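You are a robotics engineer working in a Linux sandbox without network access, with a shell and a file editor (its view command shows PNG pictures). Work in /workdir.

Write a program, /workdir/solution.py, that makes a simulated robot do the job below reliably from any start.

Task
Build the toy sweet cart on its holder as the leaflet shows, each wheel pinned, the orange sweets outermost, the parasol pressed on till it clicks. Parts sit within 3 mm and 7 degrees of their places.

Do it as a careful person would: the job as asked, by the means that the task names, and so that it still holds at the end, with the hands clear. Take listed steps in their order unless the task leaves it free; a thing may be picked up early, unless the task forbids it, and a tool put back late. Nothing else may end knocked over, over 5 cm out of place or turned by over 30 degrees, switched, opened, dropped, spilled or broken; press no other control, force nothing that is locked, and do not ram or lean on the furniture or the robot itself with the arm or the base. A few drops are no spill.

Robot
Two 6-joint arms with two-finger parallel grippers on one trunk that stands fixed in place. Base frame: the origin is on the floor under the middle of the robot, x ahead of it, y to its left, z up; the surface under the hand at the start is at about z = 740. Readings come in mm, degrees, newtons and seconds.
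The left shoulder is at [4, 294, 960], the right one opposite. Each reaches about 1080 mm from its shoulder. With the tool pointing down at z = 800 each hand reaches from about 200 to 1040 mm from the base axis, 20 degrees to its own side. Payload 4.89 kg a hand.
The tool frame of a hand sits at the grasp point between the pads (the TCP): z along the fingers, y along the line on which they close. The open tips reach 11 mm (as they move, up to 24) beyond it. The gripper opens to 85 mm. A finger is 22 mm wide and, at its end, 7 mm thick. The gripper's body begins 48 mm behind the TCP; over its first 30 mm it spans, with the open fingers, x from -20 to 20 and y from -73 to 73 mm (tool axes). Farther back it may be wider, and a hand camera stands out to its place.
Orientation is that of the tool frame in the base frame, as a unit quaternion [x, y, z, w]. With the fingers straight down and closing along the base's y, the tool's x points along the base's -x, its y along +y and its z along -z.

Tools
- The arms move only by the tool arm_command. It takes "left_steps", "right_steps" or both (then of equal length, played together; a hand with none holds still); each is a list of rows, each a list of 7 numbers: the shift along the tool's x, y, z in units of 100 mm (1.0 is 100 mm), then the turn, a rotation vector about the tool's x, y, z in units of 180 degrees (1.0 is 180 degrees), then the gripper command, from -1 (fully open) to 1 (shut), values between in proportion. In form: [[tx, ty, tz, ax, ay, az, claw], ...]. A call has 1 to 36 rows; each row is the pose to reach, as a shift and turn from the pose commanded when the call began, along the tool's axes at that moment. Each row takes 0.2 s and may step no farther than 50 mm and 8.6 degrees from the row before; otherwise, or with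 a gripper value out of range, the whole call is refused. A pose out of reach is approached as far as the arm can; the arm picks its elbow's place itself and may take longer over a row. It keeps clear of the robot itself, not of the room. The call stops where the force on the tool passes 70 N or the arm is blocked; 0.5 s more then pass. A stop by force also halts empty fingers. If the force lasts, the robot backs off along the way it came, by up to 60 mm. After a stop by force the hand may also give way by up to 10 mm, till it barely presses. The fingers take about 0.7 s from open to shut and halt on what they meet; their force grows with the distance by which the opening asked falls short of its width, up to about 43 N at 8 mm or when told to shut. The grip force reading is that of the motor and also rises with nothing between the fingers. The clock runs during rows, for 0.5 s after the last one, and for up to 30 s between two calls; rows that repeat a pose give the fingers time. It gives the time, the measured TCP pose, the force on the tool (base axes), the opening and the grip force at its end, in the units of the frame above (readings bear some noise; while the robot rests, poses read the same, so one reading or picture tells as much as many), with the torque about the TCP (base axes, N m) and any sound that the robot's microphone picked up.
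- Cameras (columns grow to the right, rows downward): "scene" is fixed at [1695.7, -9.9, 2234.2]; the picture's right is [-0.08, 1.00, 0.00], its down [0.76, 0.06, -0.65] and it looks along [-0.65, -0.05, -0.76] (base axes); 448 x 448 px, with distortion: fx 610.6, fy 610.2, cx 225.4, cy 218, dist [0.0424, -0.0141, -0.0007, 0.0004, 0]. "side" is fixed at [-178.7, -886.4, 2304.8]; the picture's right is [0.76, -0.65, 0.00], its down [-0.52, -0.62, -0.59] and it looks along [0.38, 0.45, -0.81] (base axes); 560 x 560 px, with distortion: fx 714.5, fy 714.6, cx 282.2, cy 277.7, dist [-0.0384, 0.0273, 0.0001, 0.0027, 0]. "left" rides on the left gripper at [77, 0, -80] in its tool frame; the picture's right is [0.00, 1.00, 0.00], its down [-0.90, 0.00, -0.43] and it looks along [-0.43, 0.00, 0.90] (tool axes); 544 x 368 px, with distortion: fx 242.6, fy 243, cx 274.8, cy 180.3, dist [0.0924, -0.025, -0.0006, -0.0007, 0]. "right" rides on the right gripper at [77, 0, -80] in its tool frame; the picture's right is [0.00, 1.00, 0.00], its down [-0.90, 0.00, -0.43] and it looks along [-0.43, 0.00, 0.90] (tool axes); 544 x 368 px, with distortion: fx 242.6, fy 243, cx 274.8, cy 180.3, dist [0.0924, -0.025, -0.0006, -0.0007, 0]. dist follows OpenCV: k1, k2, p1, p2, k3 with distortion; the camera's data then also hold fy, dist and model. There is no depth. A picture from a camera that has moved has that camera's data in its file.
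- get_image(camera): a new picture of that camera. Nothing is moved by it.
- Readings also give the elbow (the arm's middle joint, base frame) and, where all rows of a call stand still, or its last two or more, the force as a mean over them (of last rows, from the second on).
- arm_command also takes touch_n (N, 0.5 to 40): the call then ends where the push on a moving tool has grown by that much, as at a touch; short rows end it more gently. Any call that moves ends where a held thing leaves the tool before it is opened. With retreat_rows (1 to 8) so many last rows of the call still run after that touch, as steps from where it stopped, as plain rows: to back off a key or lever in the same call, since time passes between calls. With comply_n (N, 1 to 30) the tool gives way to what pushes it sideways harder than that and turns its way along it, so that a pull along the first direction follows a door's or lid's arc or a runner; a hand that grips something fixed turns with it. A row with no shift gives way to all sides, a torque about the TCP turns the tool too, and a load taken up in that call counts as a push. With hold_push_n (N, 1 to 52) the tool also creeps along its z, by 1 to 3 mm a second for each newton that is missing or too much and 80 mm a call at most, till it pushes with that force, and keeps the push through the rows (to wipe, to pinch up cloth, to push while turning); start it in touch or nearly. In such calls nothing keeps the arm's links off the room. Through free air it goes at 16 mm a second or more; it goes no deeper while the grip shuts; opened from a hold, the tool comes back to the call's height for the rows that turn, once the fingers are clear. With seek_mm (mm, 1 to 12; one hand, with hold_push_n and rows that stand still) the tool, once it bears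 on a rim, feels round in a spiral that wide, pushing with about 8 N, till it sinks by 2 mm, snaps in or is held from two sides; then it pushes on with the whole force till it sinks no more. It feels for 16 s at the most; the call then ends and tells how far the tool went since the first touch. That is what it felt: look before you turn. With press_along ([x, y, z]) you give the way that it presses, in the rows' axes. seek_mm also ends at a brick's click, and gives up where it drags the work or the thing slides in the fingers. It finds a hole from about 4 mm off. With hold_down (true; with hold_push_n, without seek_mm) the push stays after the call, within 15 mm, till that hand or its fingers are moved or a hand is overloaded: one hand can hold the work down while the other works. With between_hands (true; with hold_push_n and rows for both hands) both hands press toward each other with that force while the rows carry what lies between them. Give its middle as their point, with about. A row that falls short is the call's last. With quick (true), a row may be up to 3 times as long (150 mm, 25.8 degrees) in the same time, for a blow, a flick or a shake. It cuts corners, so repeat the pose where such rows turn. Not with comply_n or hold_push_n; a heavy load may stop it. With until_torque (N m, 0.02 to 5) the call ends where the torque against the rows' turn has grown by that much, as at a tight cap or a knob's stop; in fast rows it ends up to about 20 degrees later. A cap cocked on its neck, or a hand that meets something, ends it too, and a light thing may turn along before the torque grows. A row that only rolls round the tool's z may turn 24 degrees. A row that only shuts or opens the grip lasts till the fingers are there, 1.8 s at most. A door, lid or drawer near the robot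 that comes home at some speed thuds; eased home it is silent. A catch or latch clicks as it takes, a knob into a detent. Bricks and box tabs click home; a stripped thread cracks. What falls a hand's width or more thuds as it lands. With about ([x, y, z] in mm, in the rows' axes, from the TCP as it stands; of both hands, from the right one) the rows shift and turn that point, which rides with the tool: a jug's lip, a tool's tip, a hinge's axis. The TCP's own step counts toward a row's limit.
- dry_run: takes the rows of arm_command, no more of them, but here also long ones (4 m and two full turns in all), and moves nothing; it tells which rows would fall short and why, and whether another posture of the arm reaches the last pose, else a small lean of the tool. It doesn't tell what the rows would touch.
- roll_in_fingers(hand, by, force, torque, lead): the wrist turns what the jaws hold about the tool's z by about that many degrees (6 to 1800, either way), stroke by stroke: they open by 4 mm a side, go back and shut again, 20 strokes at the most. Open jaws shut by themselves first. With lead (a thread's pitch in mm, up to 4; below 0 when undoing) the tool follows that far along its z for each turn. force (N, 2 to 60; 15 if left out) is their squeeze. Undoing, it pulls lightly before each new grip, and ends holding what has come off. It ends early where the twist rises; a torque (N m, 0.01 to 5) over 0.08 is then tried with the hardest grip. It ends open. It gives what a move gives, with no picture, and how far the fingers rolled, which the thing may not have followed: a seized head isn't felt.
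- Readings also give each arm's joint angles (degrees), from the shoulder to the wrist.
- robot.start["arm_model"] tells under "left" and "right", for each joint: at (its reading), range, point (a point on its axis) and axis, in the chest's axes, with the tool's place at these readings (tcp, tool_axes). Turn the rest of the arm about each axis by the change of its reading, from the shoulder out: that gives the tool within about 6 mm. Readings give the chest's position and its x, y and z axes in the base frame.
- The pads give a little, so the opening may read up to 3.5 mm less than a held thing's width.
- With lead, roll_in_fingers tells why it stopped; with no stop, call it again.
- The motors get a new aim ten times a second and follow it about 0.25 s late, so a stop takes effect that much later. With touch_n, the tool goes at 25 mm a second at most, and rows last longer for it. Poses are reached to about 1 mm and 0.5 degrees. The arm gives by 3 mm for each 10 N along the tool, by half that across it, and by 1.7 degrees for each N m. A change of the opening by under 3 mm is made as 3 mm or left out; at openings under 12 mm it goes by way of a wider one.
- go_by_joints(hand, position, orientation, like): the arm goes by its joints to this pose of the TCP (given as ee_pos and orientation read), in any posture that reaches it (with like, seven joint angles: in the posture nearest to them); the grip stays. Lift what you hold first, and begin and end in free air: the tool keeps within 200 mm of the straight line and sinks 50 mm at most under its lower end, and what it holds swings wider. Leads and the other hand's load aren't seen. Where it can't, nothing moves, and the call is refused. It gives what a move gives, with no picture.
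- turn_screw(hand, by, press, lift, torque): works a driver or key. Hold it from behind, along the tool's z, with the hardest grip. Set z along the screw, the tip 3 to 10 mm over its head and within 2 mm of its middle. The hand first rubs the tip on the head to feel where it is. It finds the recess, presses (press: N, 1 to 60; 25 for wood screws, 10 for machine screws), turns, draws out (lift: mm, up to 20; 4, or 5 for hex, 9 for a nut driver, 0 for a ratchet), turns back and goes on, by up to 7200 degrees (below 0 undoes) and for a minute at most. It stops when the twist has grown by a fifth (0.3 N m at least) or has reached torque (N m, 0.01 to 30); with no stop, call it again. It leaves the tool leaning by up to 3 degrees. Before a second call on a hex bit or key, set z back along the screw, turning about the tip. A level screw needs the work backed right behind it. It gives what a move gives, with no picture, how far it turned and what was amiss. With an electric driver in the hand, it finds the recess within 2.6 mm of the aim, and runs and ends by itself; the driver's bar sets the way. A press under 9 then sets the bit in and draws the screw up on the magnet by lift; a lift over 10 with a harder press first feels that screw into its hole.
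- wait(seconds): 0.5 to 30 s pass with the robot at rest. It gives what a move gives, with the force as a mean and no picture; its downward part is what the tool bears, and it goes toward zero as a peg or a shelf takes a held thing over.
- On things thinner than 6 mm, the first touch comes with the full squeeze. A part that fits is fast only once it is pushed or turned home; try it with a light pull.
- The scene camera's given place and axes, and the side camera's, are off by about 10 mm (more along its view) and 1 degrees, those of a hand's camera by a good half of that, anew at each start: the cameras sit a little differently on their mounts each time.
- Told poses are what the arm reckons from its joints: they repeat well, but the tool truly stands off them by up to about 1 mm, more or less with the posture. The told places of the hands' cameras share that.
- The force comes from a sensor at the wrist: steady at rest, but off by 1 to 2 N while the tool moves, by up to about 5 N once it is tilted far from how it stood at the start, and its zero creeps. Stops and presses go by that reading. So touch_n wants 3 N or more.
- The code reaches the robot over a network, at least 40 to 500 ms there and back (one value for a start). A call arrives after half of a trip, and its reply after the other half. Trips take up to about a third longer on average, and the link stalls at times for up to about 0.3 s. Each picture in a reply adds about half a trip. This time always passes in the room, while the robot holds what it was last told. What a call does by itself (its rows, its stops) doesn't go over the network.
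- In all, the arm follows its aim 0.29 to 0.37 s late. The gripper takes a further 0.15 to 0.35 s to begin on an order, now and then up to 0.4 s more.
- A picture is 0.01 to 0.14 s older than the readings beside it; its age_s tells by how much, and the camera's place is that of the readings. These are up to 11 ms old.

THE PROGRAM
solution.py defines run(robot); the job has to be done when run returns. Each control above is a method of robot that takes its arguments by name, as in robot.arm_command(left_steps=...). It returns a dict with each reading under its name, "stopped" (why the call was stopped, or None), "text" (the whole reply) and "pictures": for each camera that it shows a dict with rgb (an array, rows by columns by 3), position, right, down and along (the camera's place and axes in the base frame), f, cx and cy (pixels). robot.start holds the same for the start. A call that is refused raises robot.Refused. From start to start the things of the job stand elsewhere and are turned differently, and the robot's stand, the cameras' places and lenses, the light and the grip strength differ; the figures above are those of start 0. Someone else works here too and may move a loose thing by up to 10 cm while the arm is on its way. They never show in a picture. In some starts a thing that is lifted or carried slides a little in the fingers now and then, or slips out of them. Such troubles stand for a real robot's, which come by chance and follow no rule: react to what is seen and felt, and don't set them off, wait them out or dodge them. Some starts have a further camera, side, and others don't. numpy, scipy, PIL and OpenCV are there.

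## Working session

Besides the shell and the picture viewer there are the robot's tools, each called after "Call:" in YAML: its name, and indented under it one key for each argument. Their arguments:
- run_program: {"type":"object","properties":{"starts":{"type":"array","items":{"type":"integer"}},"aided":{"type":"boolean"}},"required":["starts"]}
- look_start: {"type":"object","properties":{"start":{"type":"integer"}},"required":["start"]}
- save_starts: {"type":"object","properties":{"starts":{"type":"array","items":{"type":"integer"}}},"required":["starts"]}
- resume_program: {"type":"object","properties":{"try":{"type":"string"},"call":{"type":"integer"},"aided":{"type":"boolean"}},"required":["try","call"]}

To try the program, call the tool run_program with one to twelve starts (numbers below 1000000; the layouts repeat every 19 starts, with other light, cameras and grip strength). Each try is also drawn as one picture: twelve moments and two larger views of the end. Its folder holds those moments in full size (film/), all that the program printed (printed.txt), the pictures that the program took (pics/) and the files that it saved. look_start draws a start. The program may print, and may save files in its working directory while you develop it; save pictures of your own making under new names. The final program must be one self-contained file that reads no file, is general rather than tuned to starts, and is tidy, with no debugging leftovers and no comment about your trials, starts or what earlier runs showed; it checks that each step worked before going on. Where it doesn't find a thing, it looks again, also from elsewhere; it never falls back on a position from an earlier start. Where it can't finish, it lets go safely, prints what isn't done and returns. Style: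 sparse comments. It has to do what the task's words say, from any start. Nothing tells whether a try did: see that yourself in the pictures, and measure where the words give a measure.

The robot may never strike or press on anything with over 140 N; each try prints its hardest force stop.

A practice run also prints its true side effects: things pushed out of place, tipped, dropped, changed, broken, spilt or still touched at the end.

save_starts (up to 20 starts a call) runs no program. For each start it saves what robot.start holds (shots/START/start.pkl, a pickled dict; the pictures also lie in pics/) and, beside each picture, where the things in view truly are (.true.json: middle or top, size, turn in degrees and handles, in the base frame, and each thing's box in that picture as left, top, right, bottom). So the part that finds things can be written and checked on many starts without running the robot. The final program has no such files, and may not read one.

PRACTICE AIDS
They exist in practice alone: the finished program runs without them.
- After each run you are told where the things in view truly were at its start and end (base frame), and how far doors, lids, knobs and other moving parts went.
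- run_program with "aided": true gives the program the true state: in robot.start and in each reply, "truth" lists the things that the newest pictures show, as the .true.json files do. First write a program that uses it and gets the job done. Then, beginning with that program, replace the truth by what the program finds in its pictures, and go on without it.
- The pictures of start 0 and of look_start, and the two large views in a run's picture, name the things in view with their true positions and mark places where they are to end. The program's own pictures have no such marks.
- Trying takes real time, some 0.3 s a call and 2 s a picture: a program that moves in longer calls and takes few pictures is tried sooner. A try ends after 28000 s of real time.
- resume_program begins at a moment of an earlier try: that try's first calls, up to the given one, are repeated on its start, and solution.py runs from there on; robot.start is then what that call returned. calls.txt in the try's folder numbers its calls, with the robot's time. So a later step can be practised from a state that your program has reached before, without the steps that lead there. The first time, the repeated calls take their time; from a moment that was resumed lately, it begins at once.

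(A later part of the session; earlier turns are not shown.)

View /workdir/v/m0.png

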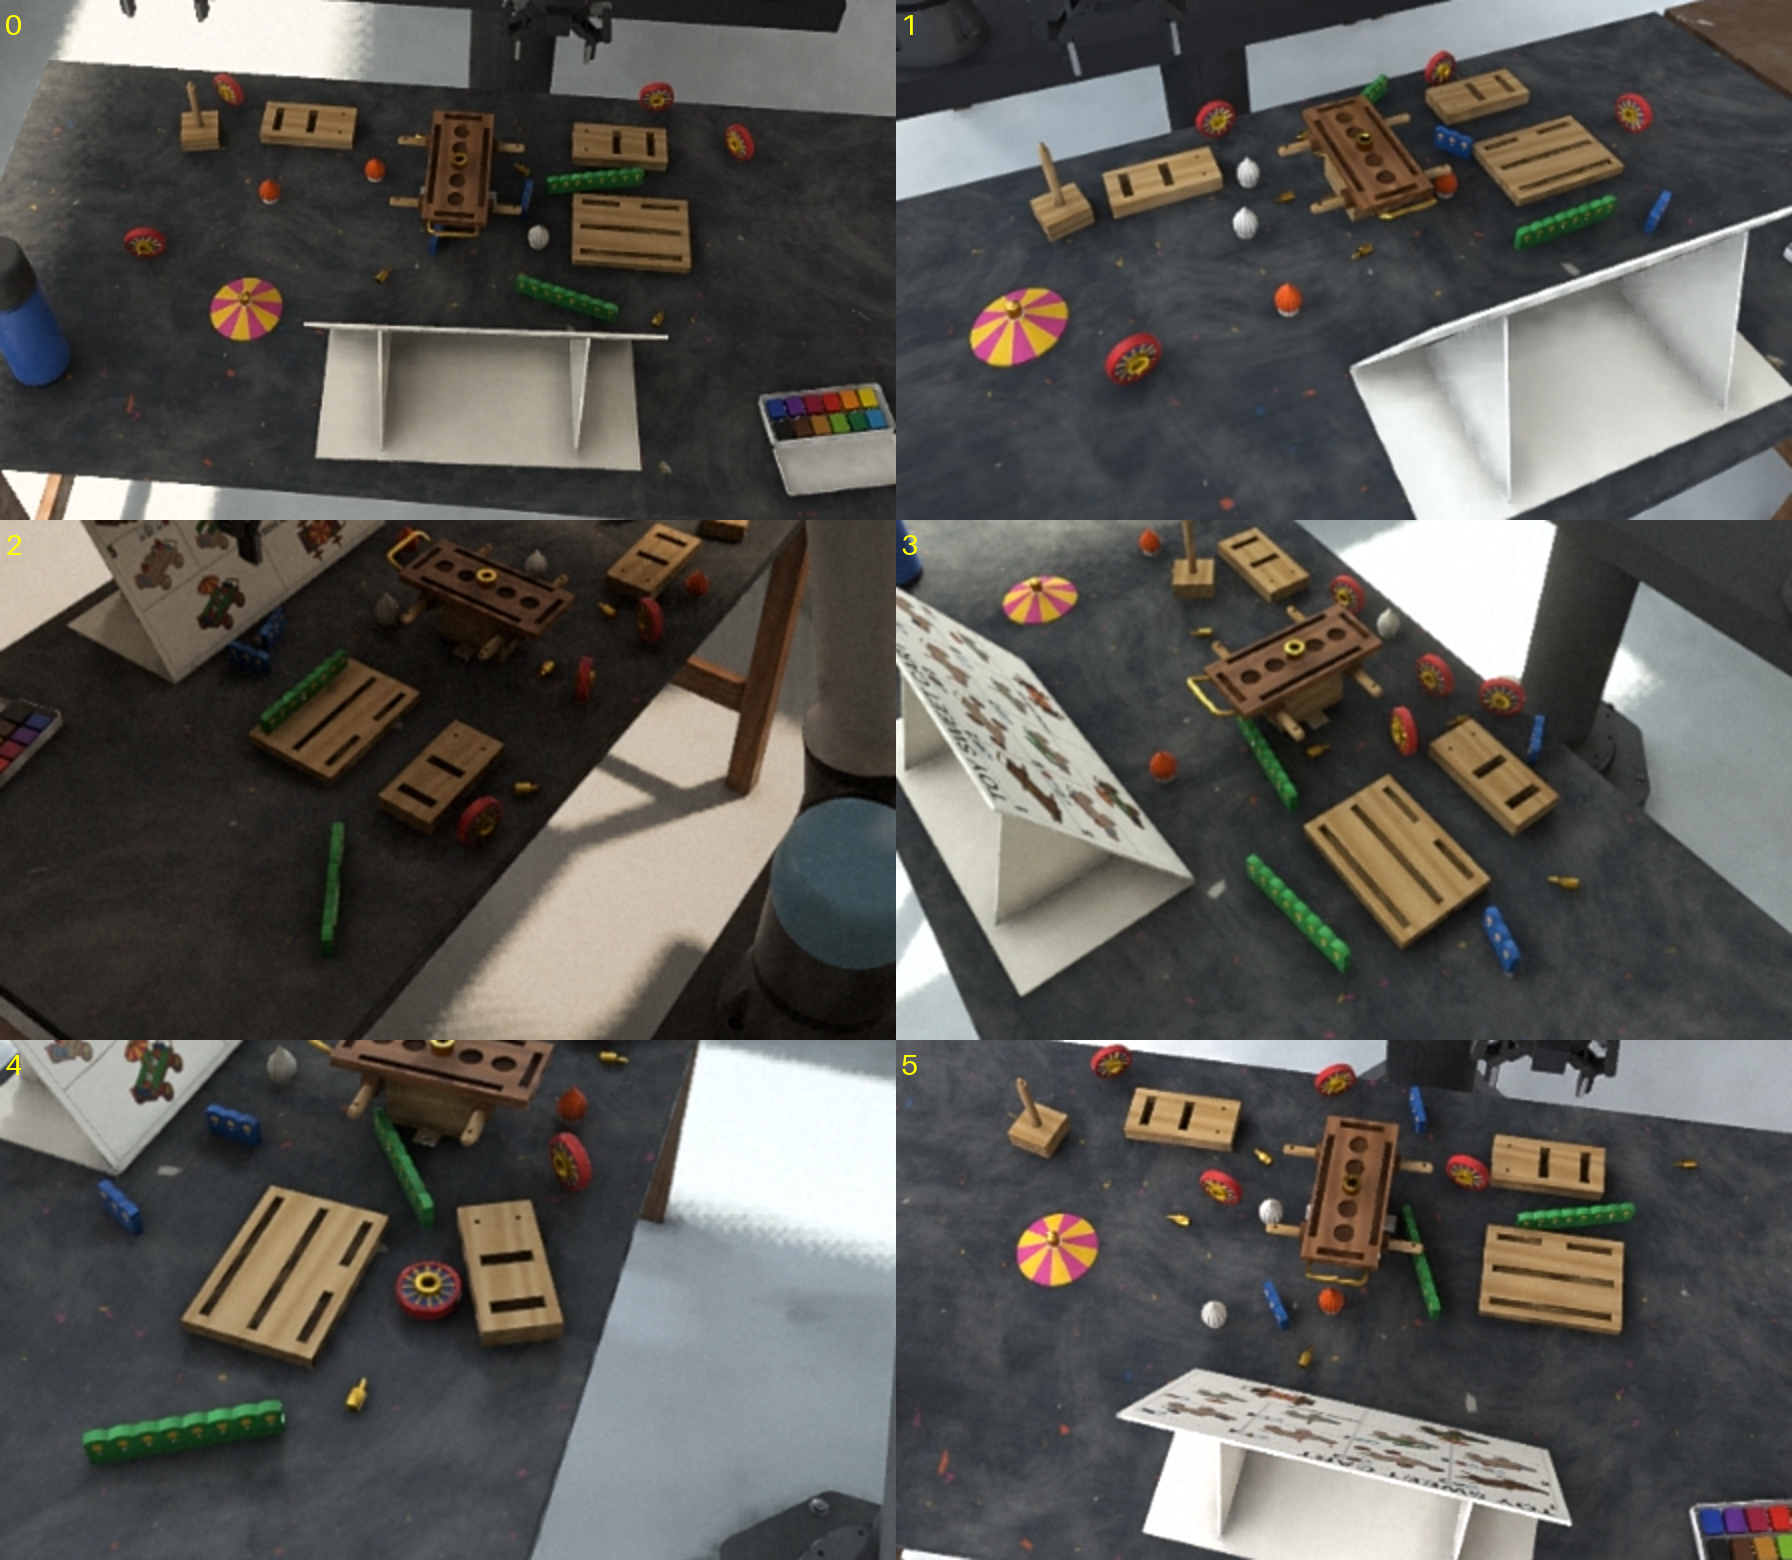

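View /workdir/v/m1.png

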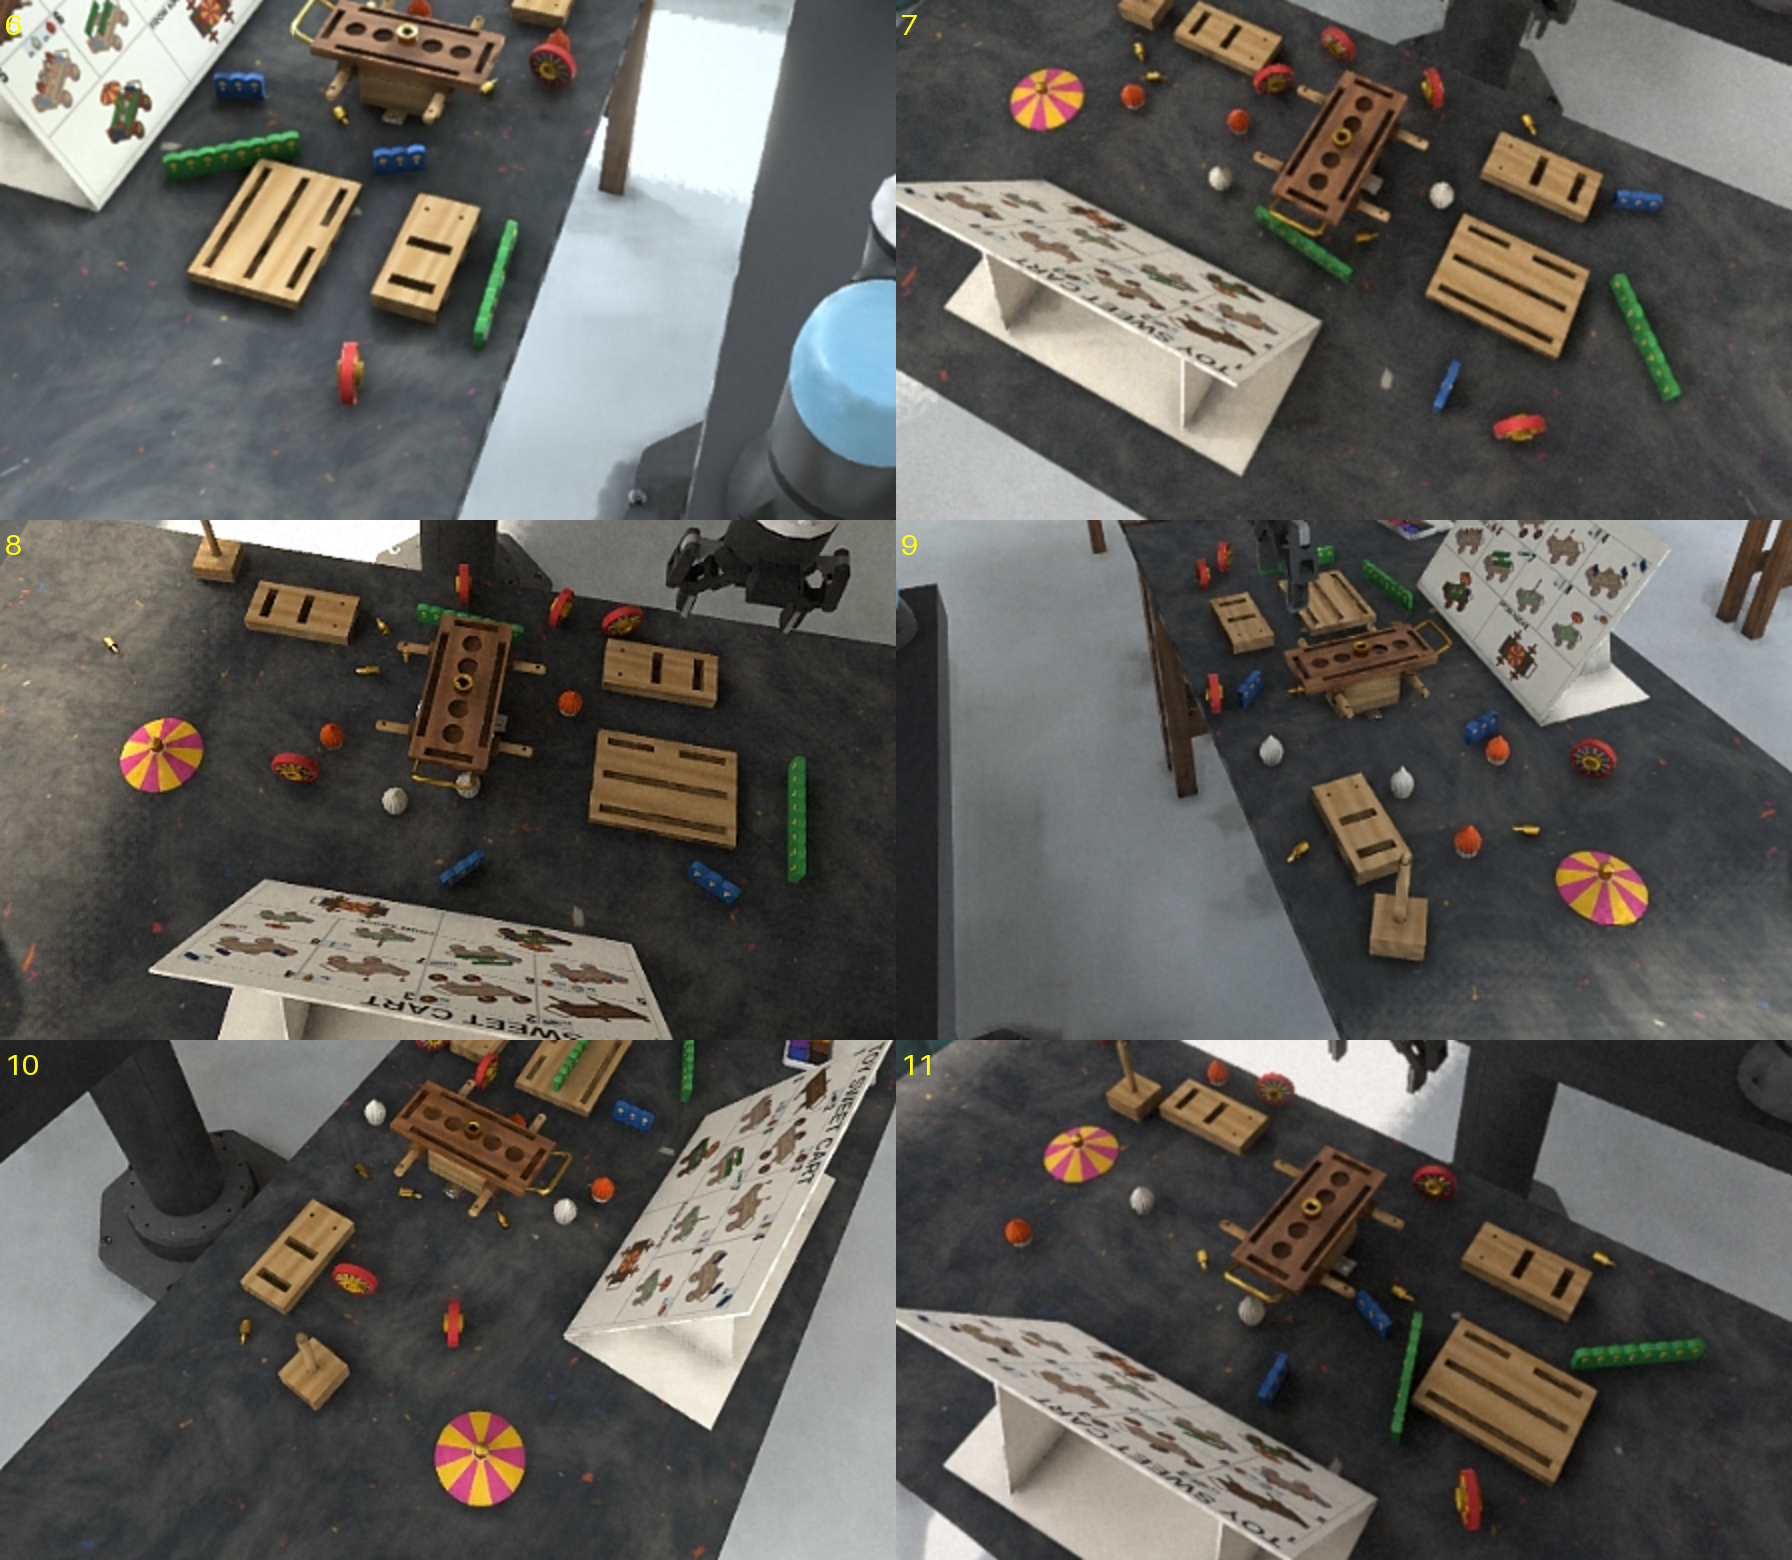

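View /workdir/v/m2.png

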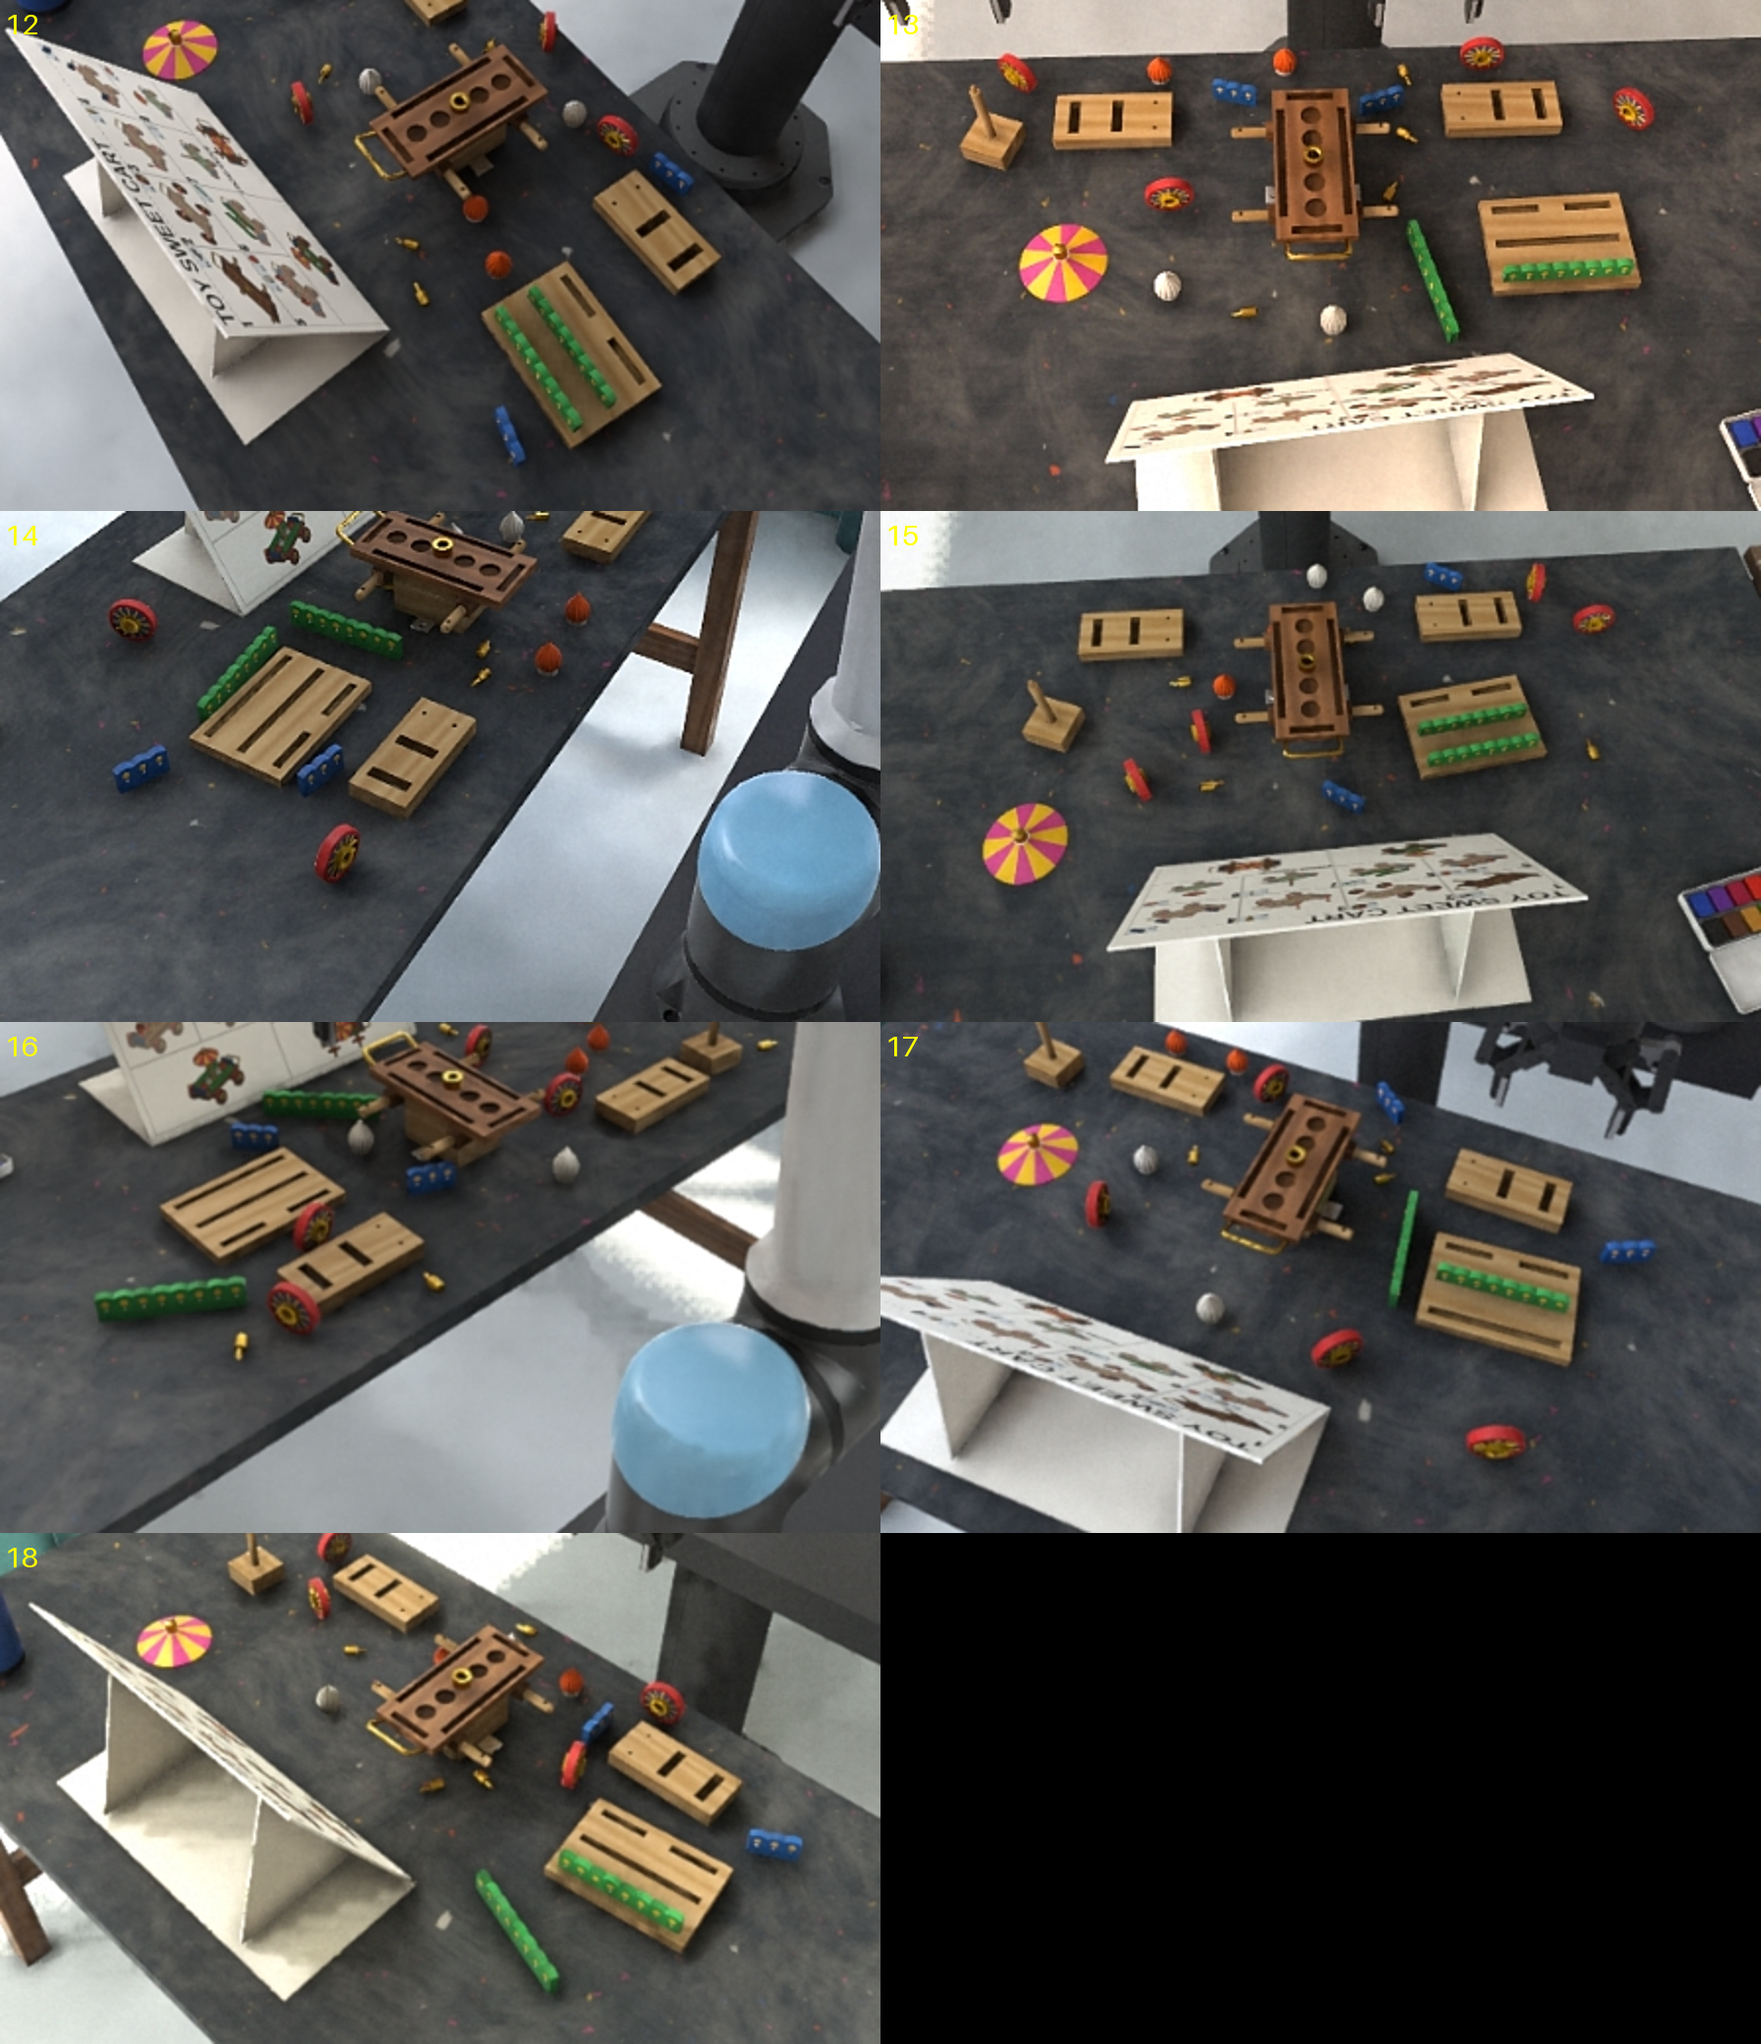

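```bash
cd /workdir; cat > util.py <<'E'
import json,pickle
import numpy as np
def truth(s):
    st=pickle.load(open(f'shots/{s}/start.pkl','rb'))
    seen={}
    for c in st['pictures']:
        d=json.load(open(f'shots/{s}/pics/000_{c}.true.json'))
        for t in d['things']:
            t=dict(t); t.pop('box',None)
            seen[(t['name'],tuple(t.get('centre',[])))]=t
    return st,[t for k,t in sorted(seen.items())]
E
python3 - <<'E'
from util import *
allc=[]
for s in range(19):
    st,T=truth(s)
    for t in T:
        allc.append(t['centre'])
        exp={'brass linchpin':(90,746)}.get(t['name'],(0,None))
        if t['tilt']!=exp[0] or t['foot_top_z'][0]!=740: print(s,t)
a=np.array(allc); print(a.min(0),a.max(0))
E
```

```text
2 {'name': 'long cart board', 'centre': [719.0, 319.0, 765.0], 'size': [148.0, 9.0, 32.0], 'yaw': -89.0, 'tilt': 0, 'foot_top_z': [749.0, 780.0]}
4 {'name': 'cart wheel', 'centre': [551.0, 171.0, 751.0], 'size': [22.0, 56.0, 56.0], 'yaw': 102.0, 'tilt': 90, 'foot_top_z': [740.0, 762.0]}
10 {'name': 'long cart board', 'centre': [760.0, 279.0, 765.0], 'size': [148.0, 9.0, 32.0], 'yaw': -87.0, 'tilt': 0, 'foot_top_z': [749.0, 780.0]}
12 {'name': 'long cart board', 'centre': [792.0, 275.0, 765.0], 'size': [148.0, 9.0, 32.0], 'yaw': -94.0, 'tilt': 0, 'foot_top_z': [749.0, 780.0]}
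12 {'name': 'long cart board', 'centre': [837.0, 272.0, 765.0], 'size': [148.0, 9.0, 32.0], 'yaw': -94.0, 'tilt': 0, 'foot_top_z': [749.0, 780.0]}
13 {'name': 'long cart board', 'centre': [703.0, 218.0, 765.0], 'size': [148.0, 9.0, 32.0], 'yaw': -88.0, 'tilt': 0, 'foot_top_z': [749.0, 780.0]}
15 {'name': 'long cart board', 'centre': [792.0, 198.0, 765.0], 'size': [148.0, 9.0, 32.0], 'yaw': -82.0, 'tilt': 0, 'foot_top_z': [749.0, 780.0]}
15 {'name': 'long cart board', 'centre': [837.0, 204.0, 765.0], 'size': [148.0, 9.0, 32.0], 'yaw': -82.0, 'tilt': 0, 'foot_top_z': [749.0, 780.0]}
17 {'name': 'long cart board', 'centre': [615.0, 302.0, 765.0], 'size': [148.0, 9.0, 32.0], 'yaw': -84.0, 'tilt': 0, 'foot_top_z': [749.0, 780.0]}
18 {'name': 'long cart board', 'centre': [704.0, 282.0, 765.0], 'size': [148.0, 9.0, 32.0], 'yaw': -83.0, 'tilt': 0, 'foot_top_z': [749.0, 780.0]}
[ 368. -524.  746.] [942. 545. 768.]
```

Call:
look_start:
  start: 4

```text
clock: 0.0
left_ee_pos: [605.7, 139.4, 1049.0]
left_orientation: [-0.001, 1.0, -0.001, 0.0]
left_contact_force: [0.0, 0.0, 0.0]
left_ft_torque: [0.0, 0.0, 0.0]
left_opening: 85.2
left_finger_force: 0.0
left_joint angles: [14.6, 15.6, 0.0, 85.9, 101.5, 89.9, 14.7]
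left_elbow: [168.8, 384.1, 1369.1]
right_ee_pos: [551.6, -432.3, 1132.3]
right_orientation: [0.0, 1.0, 0.0, 0.001]
right_contact_force: [0.0, 0.0, 0.0]
right_ft_torque: [0.0, 0.0, 0.0]
right_opening: 85.2
right_finger_force: 0.1
right_joint angles: [-17.3, -2.6, 0.0, 94.1, 91.6, 90.0, -17.2]
right_elbow: [43.8, -408.1, 1385.0]
chest position: [0.2, 0.0, 960.3]
chest axes: [[1.0, 0.0, 0.0], [0.0, 1.0, 0.0], [0.0, 0.0, 1.0]]
pictures: runs/002_start4/pics/000_scene.png, runs/002_start4/pics/000_right.png, runs/002_start4/pics/000_left.png, runs/002_start4/pics/000_side.png
```

View /workdir/runs/002_start4/pics/000_left.png

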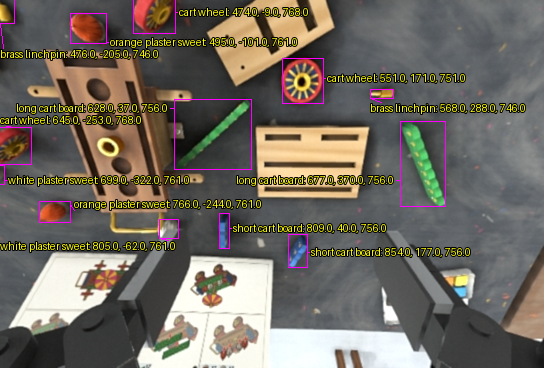

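```bash
cd /workdir; ls -R runs | head -30; python3 - <<'E'
from util import *
for s in range(19):
    st,T=truth(s)
    print(s, ' | '.join(f"{t['name'].split()[0][0]}{t['name'].split()[1][0]} {t['centre'][0]:.0f},{t['centre'][1]:.0f},{t['yaw']:.0f}" for t in T))
E
```

```text
runs:
002_start4

runs/002_start4:
pics

runs/002_start4/pics:
000_left.json
000_left.png
000_right.json
000_right.png
000_scene.json
000_scene.png
000_side.json
000_side.png
0 bl 476,-131,-30 | bl 518,24,143 | bl 729,-166,59 | bl 767,228,65 | cw 368,234,7 | cw 415,-452,146 | cw 452,360,121 | cw 718,-514,9 | lc 538,137,-77 | lc 752,97,-106 | op 548,-200,-9 | op 603,-354,5 | sc 583,33,171 | sc 658,-94,170 | wp 484,-46,-168 | wp 650,54,141
1 bl 441,49,34 | bl 492,56,153 | bl 553,-26,-178 | bl 680,30,-162 | cw 382,-67,-170 | cw 394,298,-166 | cw 608,503,98 | cw 735,-254,-164 | lc 418,145,123 | lc 743,286,-88 | op 622,180,-16 | op 718,-79,-15 | sc 550,233,34 | sc 772,407,119 | wp 499,-57,-174 | wp 586,-88,-102
2 bl 431,281,136 | bl 519,-45,-108 | bl 521,104,2 | bl 789,-160,23 | cw 436,368,-13 | cw 452,-34,52 | cw 461,112,-154 | cw 605,-256,-45 | lc 513,517,125 | lc 719,319,-89 | op 441,-148,-36 | op 812,-3,-61 | sc 823,306,6 | sc 836,246,109 | wp 637,-59,-59 | wp 743,132,-118
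3 bl 586,237,-109 | bl 649,470,-144 | bl 754,170,80 | bl 763,-94,-121 | cw 528,251,35 | cw 565,-20,13 | cw 572,174,-176 | cw 664,222,161 | lc 816,149,-98 | lc 900,333,97 | op 728,-305,-127 | op 920,90,121 | sc 536,320,38 | sc 753,479,71 | wp 549,52,92 | wp 614,-350,124
4 bl 476,-205,95 | bl 568,288,-179 | bl 574,-154,-102 | bl 586,-408,8 | cw 433,-307,-169 | cw 474,-9,48 | cw 551,171,102 | cw 645,-253,52 | lc 628,37,-49 | lc 677,370,31 | op 495,-101,89 | op 766,-244,24 | sc 809,40,177 | sc 854,177,-27 | wp 699,-322,144 | wp 805,-62,24
5 bl 428,355,-170 | bl 502,-199,148 | bl 613,-287,173 | bl 772,-94,75 | cw 379,-121,30 | cw 396,-430,39 | cw 499,72,-17 | cw 570,-239,-15 | lc 537,214,-75 | lc 629,25,22 | op 466,-100,16 | op 700,-75,159 | sc 402,-4,-162 | sc 717,-142,-147 | wp 589,-171,-113 | wp 739,-213,78
6 bl 486,-54,159 | bl 582,-373,-67 | bl 629,53,50 | bl 667,-145,39 | cw 407,-367,101 | cw 419,-90,81 | cw 481,395,-164 | cw 498,-397,45 | lc 388,239,94 | lc 715,160,35 | op 425,-142,-96 | op 608,-149,103 | sc 539,107,-153 | sc 760,52,-164 | wp 625,-235,176 | wp 734,-194,102
7 bl 442,183,-44 | bl 593,-370,-44 | bl 617,-323,19 | bl 699,55,40 | cw 458,-112,-15 | cw 464,41,130 | cw 554,-164,44 | cw 833,312,-146 | lc 662,407,42 | lc 749,-12,81 | op 631,-177,-104 | op 664,-330,134 | sc 492,349,-69 | sc 827,222,179 | wp 603,118,16 | wp 716,-154,117
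8 bl 561,-4,133 | bl 597,38,-77 | bl 634,-6,-166 | bl 664,-354,-35 | cw 485,96,-79 | cw 497,234,-108 | cw 504,319,-153 | cw 796,-54,-176 | lc 540,115,-94 | lc 735,545,-2 | op 635,265,53 | op 741,-25,179 | sc 833,450,64 | sc 876,167,-45 | wp 772,156,21 | wp 810,73,116
9 bl 533,-170,117 | bl 643,121,79 | bl 804,-243,54 | bl 865,223,-123 | cw 517,133,-10 | cw 591,479,172 | cw 646,529,151 | cw 942,-188,-142 | lc 777,490,-1 | lc 897,344,-81 | op 723,-239,-107 | op 842,-117,101 | sc 572,139,44 | sc 847,-67,16 | wp 558,-3,177 | wp 693,-124,-164
10 bl 605,-63,-101 | bl 623,-332,-147 | bl 680,-58,-70 | bl 807,-23,55 | cw 555,196,-39 | cw 662,175,3 | cw 702,-211,105 | cw 836,-193,-150 | lc 760,279,-87 | lc 906,375,-70 | op 746,117,-71 | op 901,86,-52 | sc 807,459,150 | sc 882,226,3 | wp 561,29,-124 | wp 874,27,-96
11 bl 442,303,-4 | bl 483,-7,-50 | bl 624,112,-1 | bl 718,-125,-42 | cw 433,-213,23 | cw 463,-524,-43 | cw 464,68,19 | cw 809,293,125 | lc 553,382,128 | lc 718,171,-161 | op 443,-313,155 | op 812,-346,141 | sc 672,99,69 | sc 805,47,-172 | wp 688,-248,-130 | wp 746,-28,-42
12 bl 601,-116,122 | bl 812,-208,-56 | bl 863,62,-146 | bl 887,125,170 | cw 533,-74,-41 | cw 569,105,-169 | cw 580,-403,115 | cw 865,-171,166 | lc 792,275,-94 | lc 837,272,-94 | op 771,77,-59 | op 794,152,0 | sc 546,181,96 | sc 903,310,-104 | wp 584,43,176 | wp 771,-156,-139
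13 bl 403,59,-72 | bl 497,53,-40 | bl 577,25,57 | bl 732,-156,-171 | cw 387,159,-2 | cw 397,-439,-39 | cw 481,339,128 | cw 585,-242,5 | lc 703,218,-88 | lc 704,62,14 | op 382,-98,133 | op 391,-260,68 | sc 429,-163,74 | sc 448,23,108 | wp 699,-242,60 | wp 749,-54,-31
14 bl 468,129,-8 | bl 489,81,-170 | bl 556,-187,-51 | bl 649,40,-62 | cw 453,432,177 | cw 462,-367,-71 | cw 652,-177,-167 | cw 857,268,-72 | lc 641,144,3 | lc 701,269,95 | op 410,71,-83 | op 420,-25,27 | sc 537,343,80 | sc 698,435,-111 | wp 568,-136,93 | wp 621,-72,136
15 bl 634,48,100 | bl 696,-196,-173 | bl 837,355,99 | bl 852,-152,10 | cw 571,335,77 | cw 643,403,-180 | cw 785,-164,102 | cw 848,-244,-62 | lc 792,198,-82 | lc 837,204,-82 | op 626,-56,97 | op 711,-134,133 | sc 542,201,60 | sc 885,16,58 | wp 528,8,-63 | wp 576,89,-167
16 bl 491,277,-97 | bl 546,-386,164 | bl 546,480,49 | bl 873,-94,97 | cw 536,421,108 | cw 624,330,-164 | cw 625,-62,-8 | cw 786,-68,17 | lc 642,497,57 | lc 830,164,-137 | op 678,-145,75 | op 700,-212,95 | sc 619,165,-112 | sc 825,268,39 | wp 528,35,-132 | wp 736,175,-176
17 bl 452,106,147 | bl 502,-41,-95 | bl 504,124,45 | bl 566,-121,109 | cw 426,-72,-114 | cw 694,-181,110 | cw 757,158,-135 | cw 788,339,-159 | lc 598,180,9 | lc 615,302,-84 | op 396,-140,-135 | op 397,-239,-172 | sc 385,88,49 | sc 502,429,116 | wp 602,-170,-150 | wp 761,5,100
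18 bl 434,-71,-171 | bl 622,-217,43 | bl 675,62,-11 | bl 725,21,-112 | cw 442,156,-176 | cw 501,-383,-93 | cw 598,-312,-23 | cw 598,137,-69 | lc 704,282,-83 | lc 811,225,-108 | op 482,43,-9 | op 559,-109,-126 | sc 517,112,-177 | sc 531,369,-62 | wp 484,-56,22 | wp 716,-168,131
```

```bash
cd /workdir; mkdir -p ex; cat > ex/base.py <<'E'
import numpy as np, time, pickle
from scipy.spatial.transform import Rotation as Rot
def U(v):
    v=np.array(v,float); return v/np.linalg.norm(v)
class H:
    def __init__(s,robot):
        s.r=robot; s.last=robot.start; s.shots=[]
        s.grip={'left':-1.0,'right':-1.0}
    def pose(s,h):
        return np.array(s.last[h+'_ee_pos'],float), Rot.from_quat(s.last[h+'_orientation']).as_matrix()
    def move(s,h,p,R=None,grip=None,step=40,astep=8,**kw):
        p0,R0=s.pose(h)
        if R is None: R=R0
        if grip is not None: s.grip[h]=grip
        d=R0.T@(np.array(p,float)-p0); w=Rot.from_matrix(R0.T@R).as_rotvec()
        n=int(max(1,np.ceil(np.linalg.norm(d)/step),np.ceil(np.degrees(np.linalg.norm(w))/astep)))
        rows=[[*(d*(i+1)/n/100),*(w*(i+1)/n/np.pi),s.grip[h]] for i in range(n)]
        rows=[[float(x) for x in r] for r in rows]
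        if len(rows)<36: rows.append(rows[-1])
        t=time.time()
        s.last=s.r.arm_command(**{h+'_steps':rows},**kw)
        p1,R1=s.pose(h)
        print(h,'move',np.round(p,1),'err',np.round(p1-p,2),np.round(np.degrees(Rot.from_matrix(R1@R.T).as_rotvec()),2),'stop',s.last['stopped'],'pics',list(s.last.get('pictures',{})),'t',round(time.time()-t,2),'clock',s.last['clock'],'J',s.last[h+'_joint angles'])
        return s.last
    def shot(s,h,tag=''):
        t=time.time()
        r=s.r.get_image(camera=h)
        pic=r['pictures'][h]
        d=dict(pic); d['tag']=tag; d['cam']=h
        if h in('left','right'): d['p']=s.last[h+'_ee_pos']; d['q']=s.last[h+'_orientation']; d['J']=s.last[h+'_joint angles']
        s.shots.append(d)
        print('shot',len(s.shots)-1,tag,round(time.time()-t,2),[k for k in r if k!='pictures'][:6])
        return pic
    def look(s,h,target,dist,az,el,tag=''):
        # camera looks at target; az: horizontal direction of view (deg), el: angle below horizontal
        a,e=np.radians(az),np.radians(el)
        along=np.array([np.cos(a)*np.cos(e),np.sin(a)*np.cos(e),-np.sin(e)])
        right=np.array([-np.sin(a),np.cos(a),0.])
        down=np.cross(along,right)
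        Rc=np.c_[right,down,along]
        Rtc=np.c_[[0,1,0],U([-.903,0,-.43]),U([-.43,0,.903])]
        R=Rc@Rtc.T
        p=np.array(target)-dist*along-R@np.array([77,0,-80.])
        s.move(h,p,R)
        return s.shot(h,tag)
    def save(s,n='shots.pkl'):
        pickle.dump(s.shots,open(n,'wb'))
def down(yaw=0):
    return Rot.from_euler('z',yaw,degrees=True).as_matrix()@np.diag([-1.,1,-1])
E
cat ex/base.py > solution.py; cat >> solution.py <<'E'
def run(robot):
    h=H(robot)
    print([k for k in dir(robot) if not k.startswith('_')])
    r=h.move('left',[558,50,1050],down(0))
    print(r['text']); print(r.keys())
    h.shot('left','a')
    for y in (60,-20,-100):
        h.look('left',[880,y,900],230,0,25,'leaflet')
    for y in (60,-20,-100):
        h.look('left',[850,y,820],250,0,50,'leaflet2')
    h.move('left',[600,0,1050],down(0))
    c=[590,-60,820]
    for az in (0,45,90,135):
        h.look('left',c,230,az,88,'cart')
    h.move('left',[600,0,1050],down(0))
    for az in (-45,-90):
        h.look('left',c,230,az,88,'cart')
    h.look('left',c,230,-90,50,'cart')
    h.look('left',c,200,-90,35,'cart')
    h.look('left',c,230,-50,45,'cart')
    h.look('left',c,230,0,45,'cart')
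    h.move('left',[500,300,1050],down(0))
    h.look('right',c,230,0,80,'cart')
    h.look('right',c,230,45,50,'cart')
    h.look('right',c,230,90,50,'cart')
    h.look('right',c,200,90,35,'cart')
    h.move('right',[550,-300,1050],down(0))
    h.look('right',[480,-490,820],200,0,50,'pole')
    h.look('right',[480,-490,820],200,-90,30,'pole')
    h.move('right',[550,-300,1050],down(0))
    h.look('right',[760,-360,770],200,0,50,'parasol')
    h.look('right',[760,-360,770],200,0,88,'parasol')
    h.save()
E
```

```text
(no output)
```

Call:
run_program:
  starts: [0]
  aided: true

```text
start 0: the program ran to its end; ended at 77 s after 55 calls; force stops 0; side effects: none; picture: runs/003_start0/film.png
truly, at the start (base frame, mm): cart wheel middle [452.0, 360.0, 768.0], turned 121.0 degrees; brass linchpin middle [767.0, 228.0, 746.0], turned 65.0 degrees; cart wheel middle [368.0, 234.0, 768.0], turned 7.0 degrees; brass linchpin middle [518.0, 24.0, 746.0], turned 143.0 degrees; cart wheel middle [718.0, -514.0, 768.0], turned 9.0 degrees; brass linchpin middle [476.0, -131.0, 746.0], turned -30.0 degrees; cart wheel middle [415.0, -452.0, 768.0], turned 146.0 degrees; brass linchpin middle [729.0, -166.0, 746.0], turned 59.0 degrees; long cart board middle [752.0, 97.0, 756.0], turned -106.0 degrees; long cart board middle [538.0, 137.0, 756.0], turned -77.0 degrees; short cart board middle [583.0, 33.0, 756.0], turned 171.0 degrees; short cart board middle [658.0, -94.0, 756.0], turned 170.0 degrees; orange plaster sweet middle [548.0, -200.0, 761.0], turned -9.0 degrees; white plaster sweet middle [484.0, -46.0, 761.0], turned -168.0 degrees; white plaster sweet middle [650.0, 54.0, 761.0], turned 141.0 degrees; orange plaster sweet middle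 [603.0, -354.0, 761.0], turned 5.0 degrees
truly, at the end (base frame, mm): cart wheel middle [452.0, 360.0, 768.0], turned 121.0 degrees; brass linchpin middle [767.0, 228.0, 746.0], turned 65.0 degrees; cart wheel middle [368.0, 234.0, 768.0], turned 7.0 degrees; brass linchpin middle [518.0, 24.0, 746.0], turned 143.0 degrees; cart wheel middle [718.0, -514.0, 768.0], turned 9.0 degrees; brass linchpin middle [476.0, -131.0, 746.0], turned -30.0 degrees; cart wheel middle [415.0, -452.0, 768.0], turned 146.0 degrees; brass linchpin middle [729.0, -166.0, 746.0], turned 59.0 degrees; long cart board middle [752.0, 97.0, 756.0], turned -106.0 degrees; long cart board middle [538.0, 137.0, 756.0], turned -77.0 degrees; short cart board middle [583.0, 33.0, 756.0], turned 171.0 degrees; short cart board middle [658.0, -94.0, 756.0], turned 170.0 degrees; orange plaster sweet middle [548.0, -200.0, 761.0], turned -9.0 degrees; white plaster sweet middle [484.0, -46.0, 761.0], turned -168.0 degrees; white plaster sweet middle [650.0, 54.0, 761.0], turned 141.0 degrees; orange plaster sweet middle [603.0, -354.0, 761.0], turned 5.0 degrees
s [] t 1.88 clock 41.9 J [26.6, 19.7, 0.0, 106.3, 144.2, 82.4, -22.2]
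shot 15 cart 1.36 ['stopped', 'text', 'taken', 'truth']
left move [526.7 -60.  933. ] err [-0.19 -0.2  -0.09] [0.23 0.2  0.04] stop None pics [] t 2.05 clock 44.6 J [38.7, 24.5, 0.0, 98.2, 137.8, 102.1, 37.1]
shot 16 cart 1.04 ['stopped', 'text', 'taken', 'truth']
left move [ 500  300 1050] err [ 0.5  0.6 -1.3] [-0.23 -0.23 -0.23] stop None pics [] t 2.57 clock 47.9 J [-2.1, -6.3, 0.0, 109.9, 103.9, 89.7, -2.3]
right move [602.9 -60.  948.9] err [0.16 0.1  0.13] [ 0.   -0.18  0.  ] stop None pics [] t 3.13 clock 51.2 J [19.7, 31.4, 0.0, 75.8, 92.7, 84.9, 19.1]
shot 17 cart 0.99 ['stopped', 'text', 'taken', 'truth']
right move [552.4 -97.6 938.1] err [-0.36 -0.36 -0.08] [ 0.05 -0.    0.17] stop None pics [] t 1.92 clock 53.9 J [17.1, 12.6, 0.0, 112.5, 138.0, 83.1, -27.2]
shot 18 cart 1.56 ['stopped', 'text', 'taken', 'truth']
right move [ 590.  -113.2  938.1] err [-0.2   0.43 -0.08] [-0.16 -0.05 -0.25] stop None pics [] t 1.9 clock 56.4 J [11.7, 17.8, 0.0, 102.4, 123.3, 75.9, -77.6]
shot 19 cart 1.06 ['stopped', 'text', 'taken', 'truth']
right move [ 590.  -117.4  903.1] err [ 0.8  -0.4   0.13] [0.21 0.21 0.14] stop None pics [] t 1.29 clock 58.1 J [5.1, 19.9, 0.0, 109.9, 132.5, 60.4, -84.3]
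shot 20 cart 1.24 ['stopped', 'text', 'taken', 'truth']
right move [ 550 -300 1050] err [-0.8  0.4  0.5] [-0.34 -0.11 -0.34] stop None pics [] t 3.08 clock 61.8 J [-1.5, 0.6, 0.0, 103.1, 103.8, 90.3, -1.2]
right move [ 446.1 -490.   915.1] err [-0.16  0.1  -1.3 ] [0.4  0.17 0.51] stop None pics [] t 2.8 clock 64.3 J [-36.0, -13.4, 0.0, 142.0, 140.0, 81.3, -35.6]
shot 21 pole 1.08 ['stopped', 'text', 'taken', 'truth']
right move [ 480.  -425.6  897.8] err [ 1.   -0.42  0.45] [-0.21 -0.07 -0.23] stop None pics [] t 3.01 clock 68.0 J [-0.2, 7.0, 0.0, 129.7, 136.7, 124.8, 90.1]
shot 22 pole 1.36 ['stopped', 'text', 'taken', 'truth']
right move [ 550 -300 1050] err [ 0.3 -0.3  0.4] [ 0.    0.11 -0.23] stop None pics [] t 2.96 clock 71.7 J [-1.6, 0.8, 0.0, 102.8, 103.5, 90.0, -1.5]
right move [ 726.1 -360.   865.1] err [-0.06  0.7  -0.1 ] [-0.14 -0.17  0.21] stop None pics [] t 2.01 clock 74.2 J [-7.0, 28.5, 0.0, 103.1, 146.1, 88.2, -7.0]
shot 23 parasol 1.45 ['stopped', 'text', 'taken', 'truth']
right move [ 791.8 -360.   865.8] err [ 0.2   0.3  -0.43] [0.36 0.08 0.04] stop None pics [] t 1.77 clock 76.5 J [-5.2, 54.2, 0.0, 47.7, 78.4, 91.8, -5.0]
shot 24 parasol 1.03 ['stopped', 'text', 'taken', 'truth']
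```

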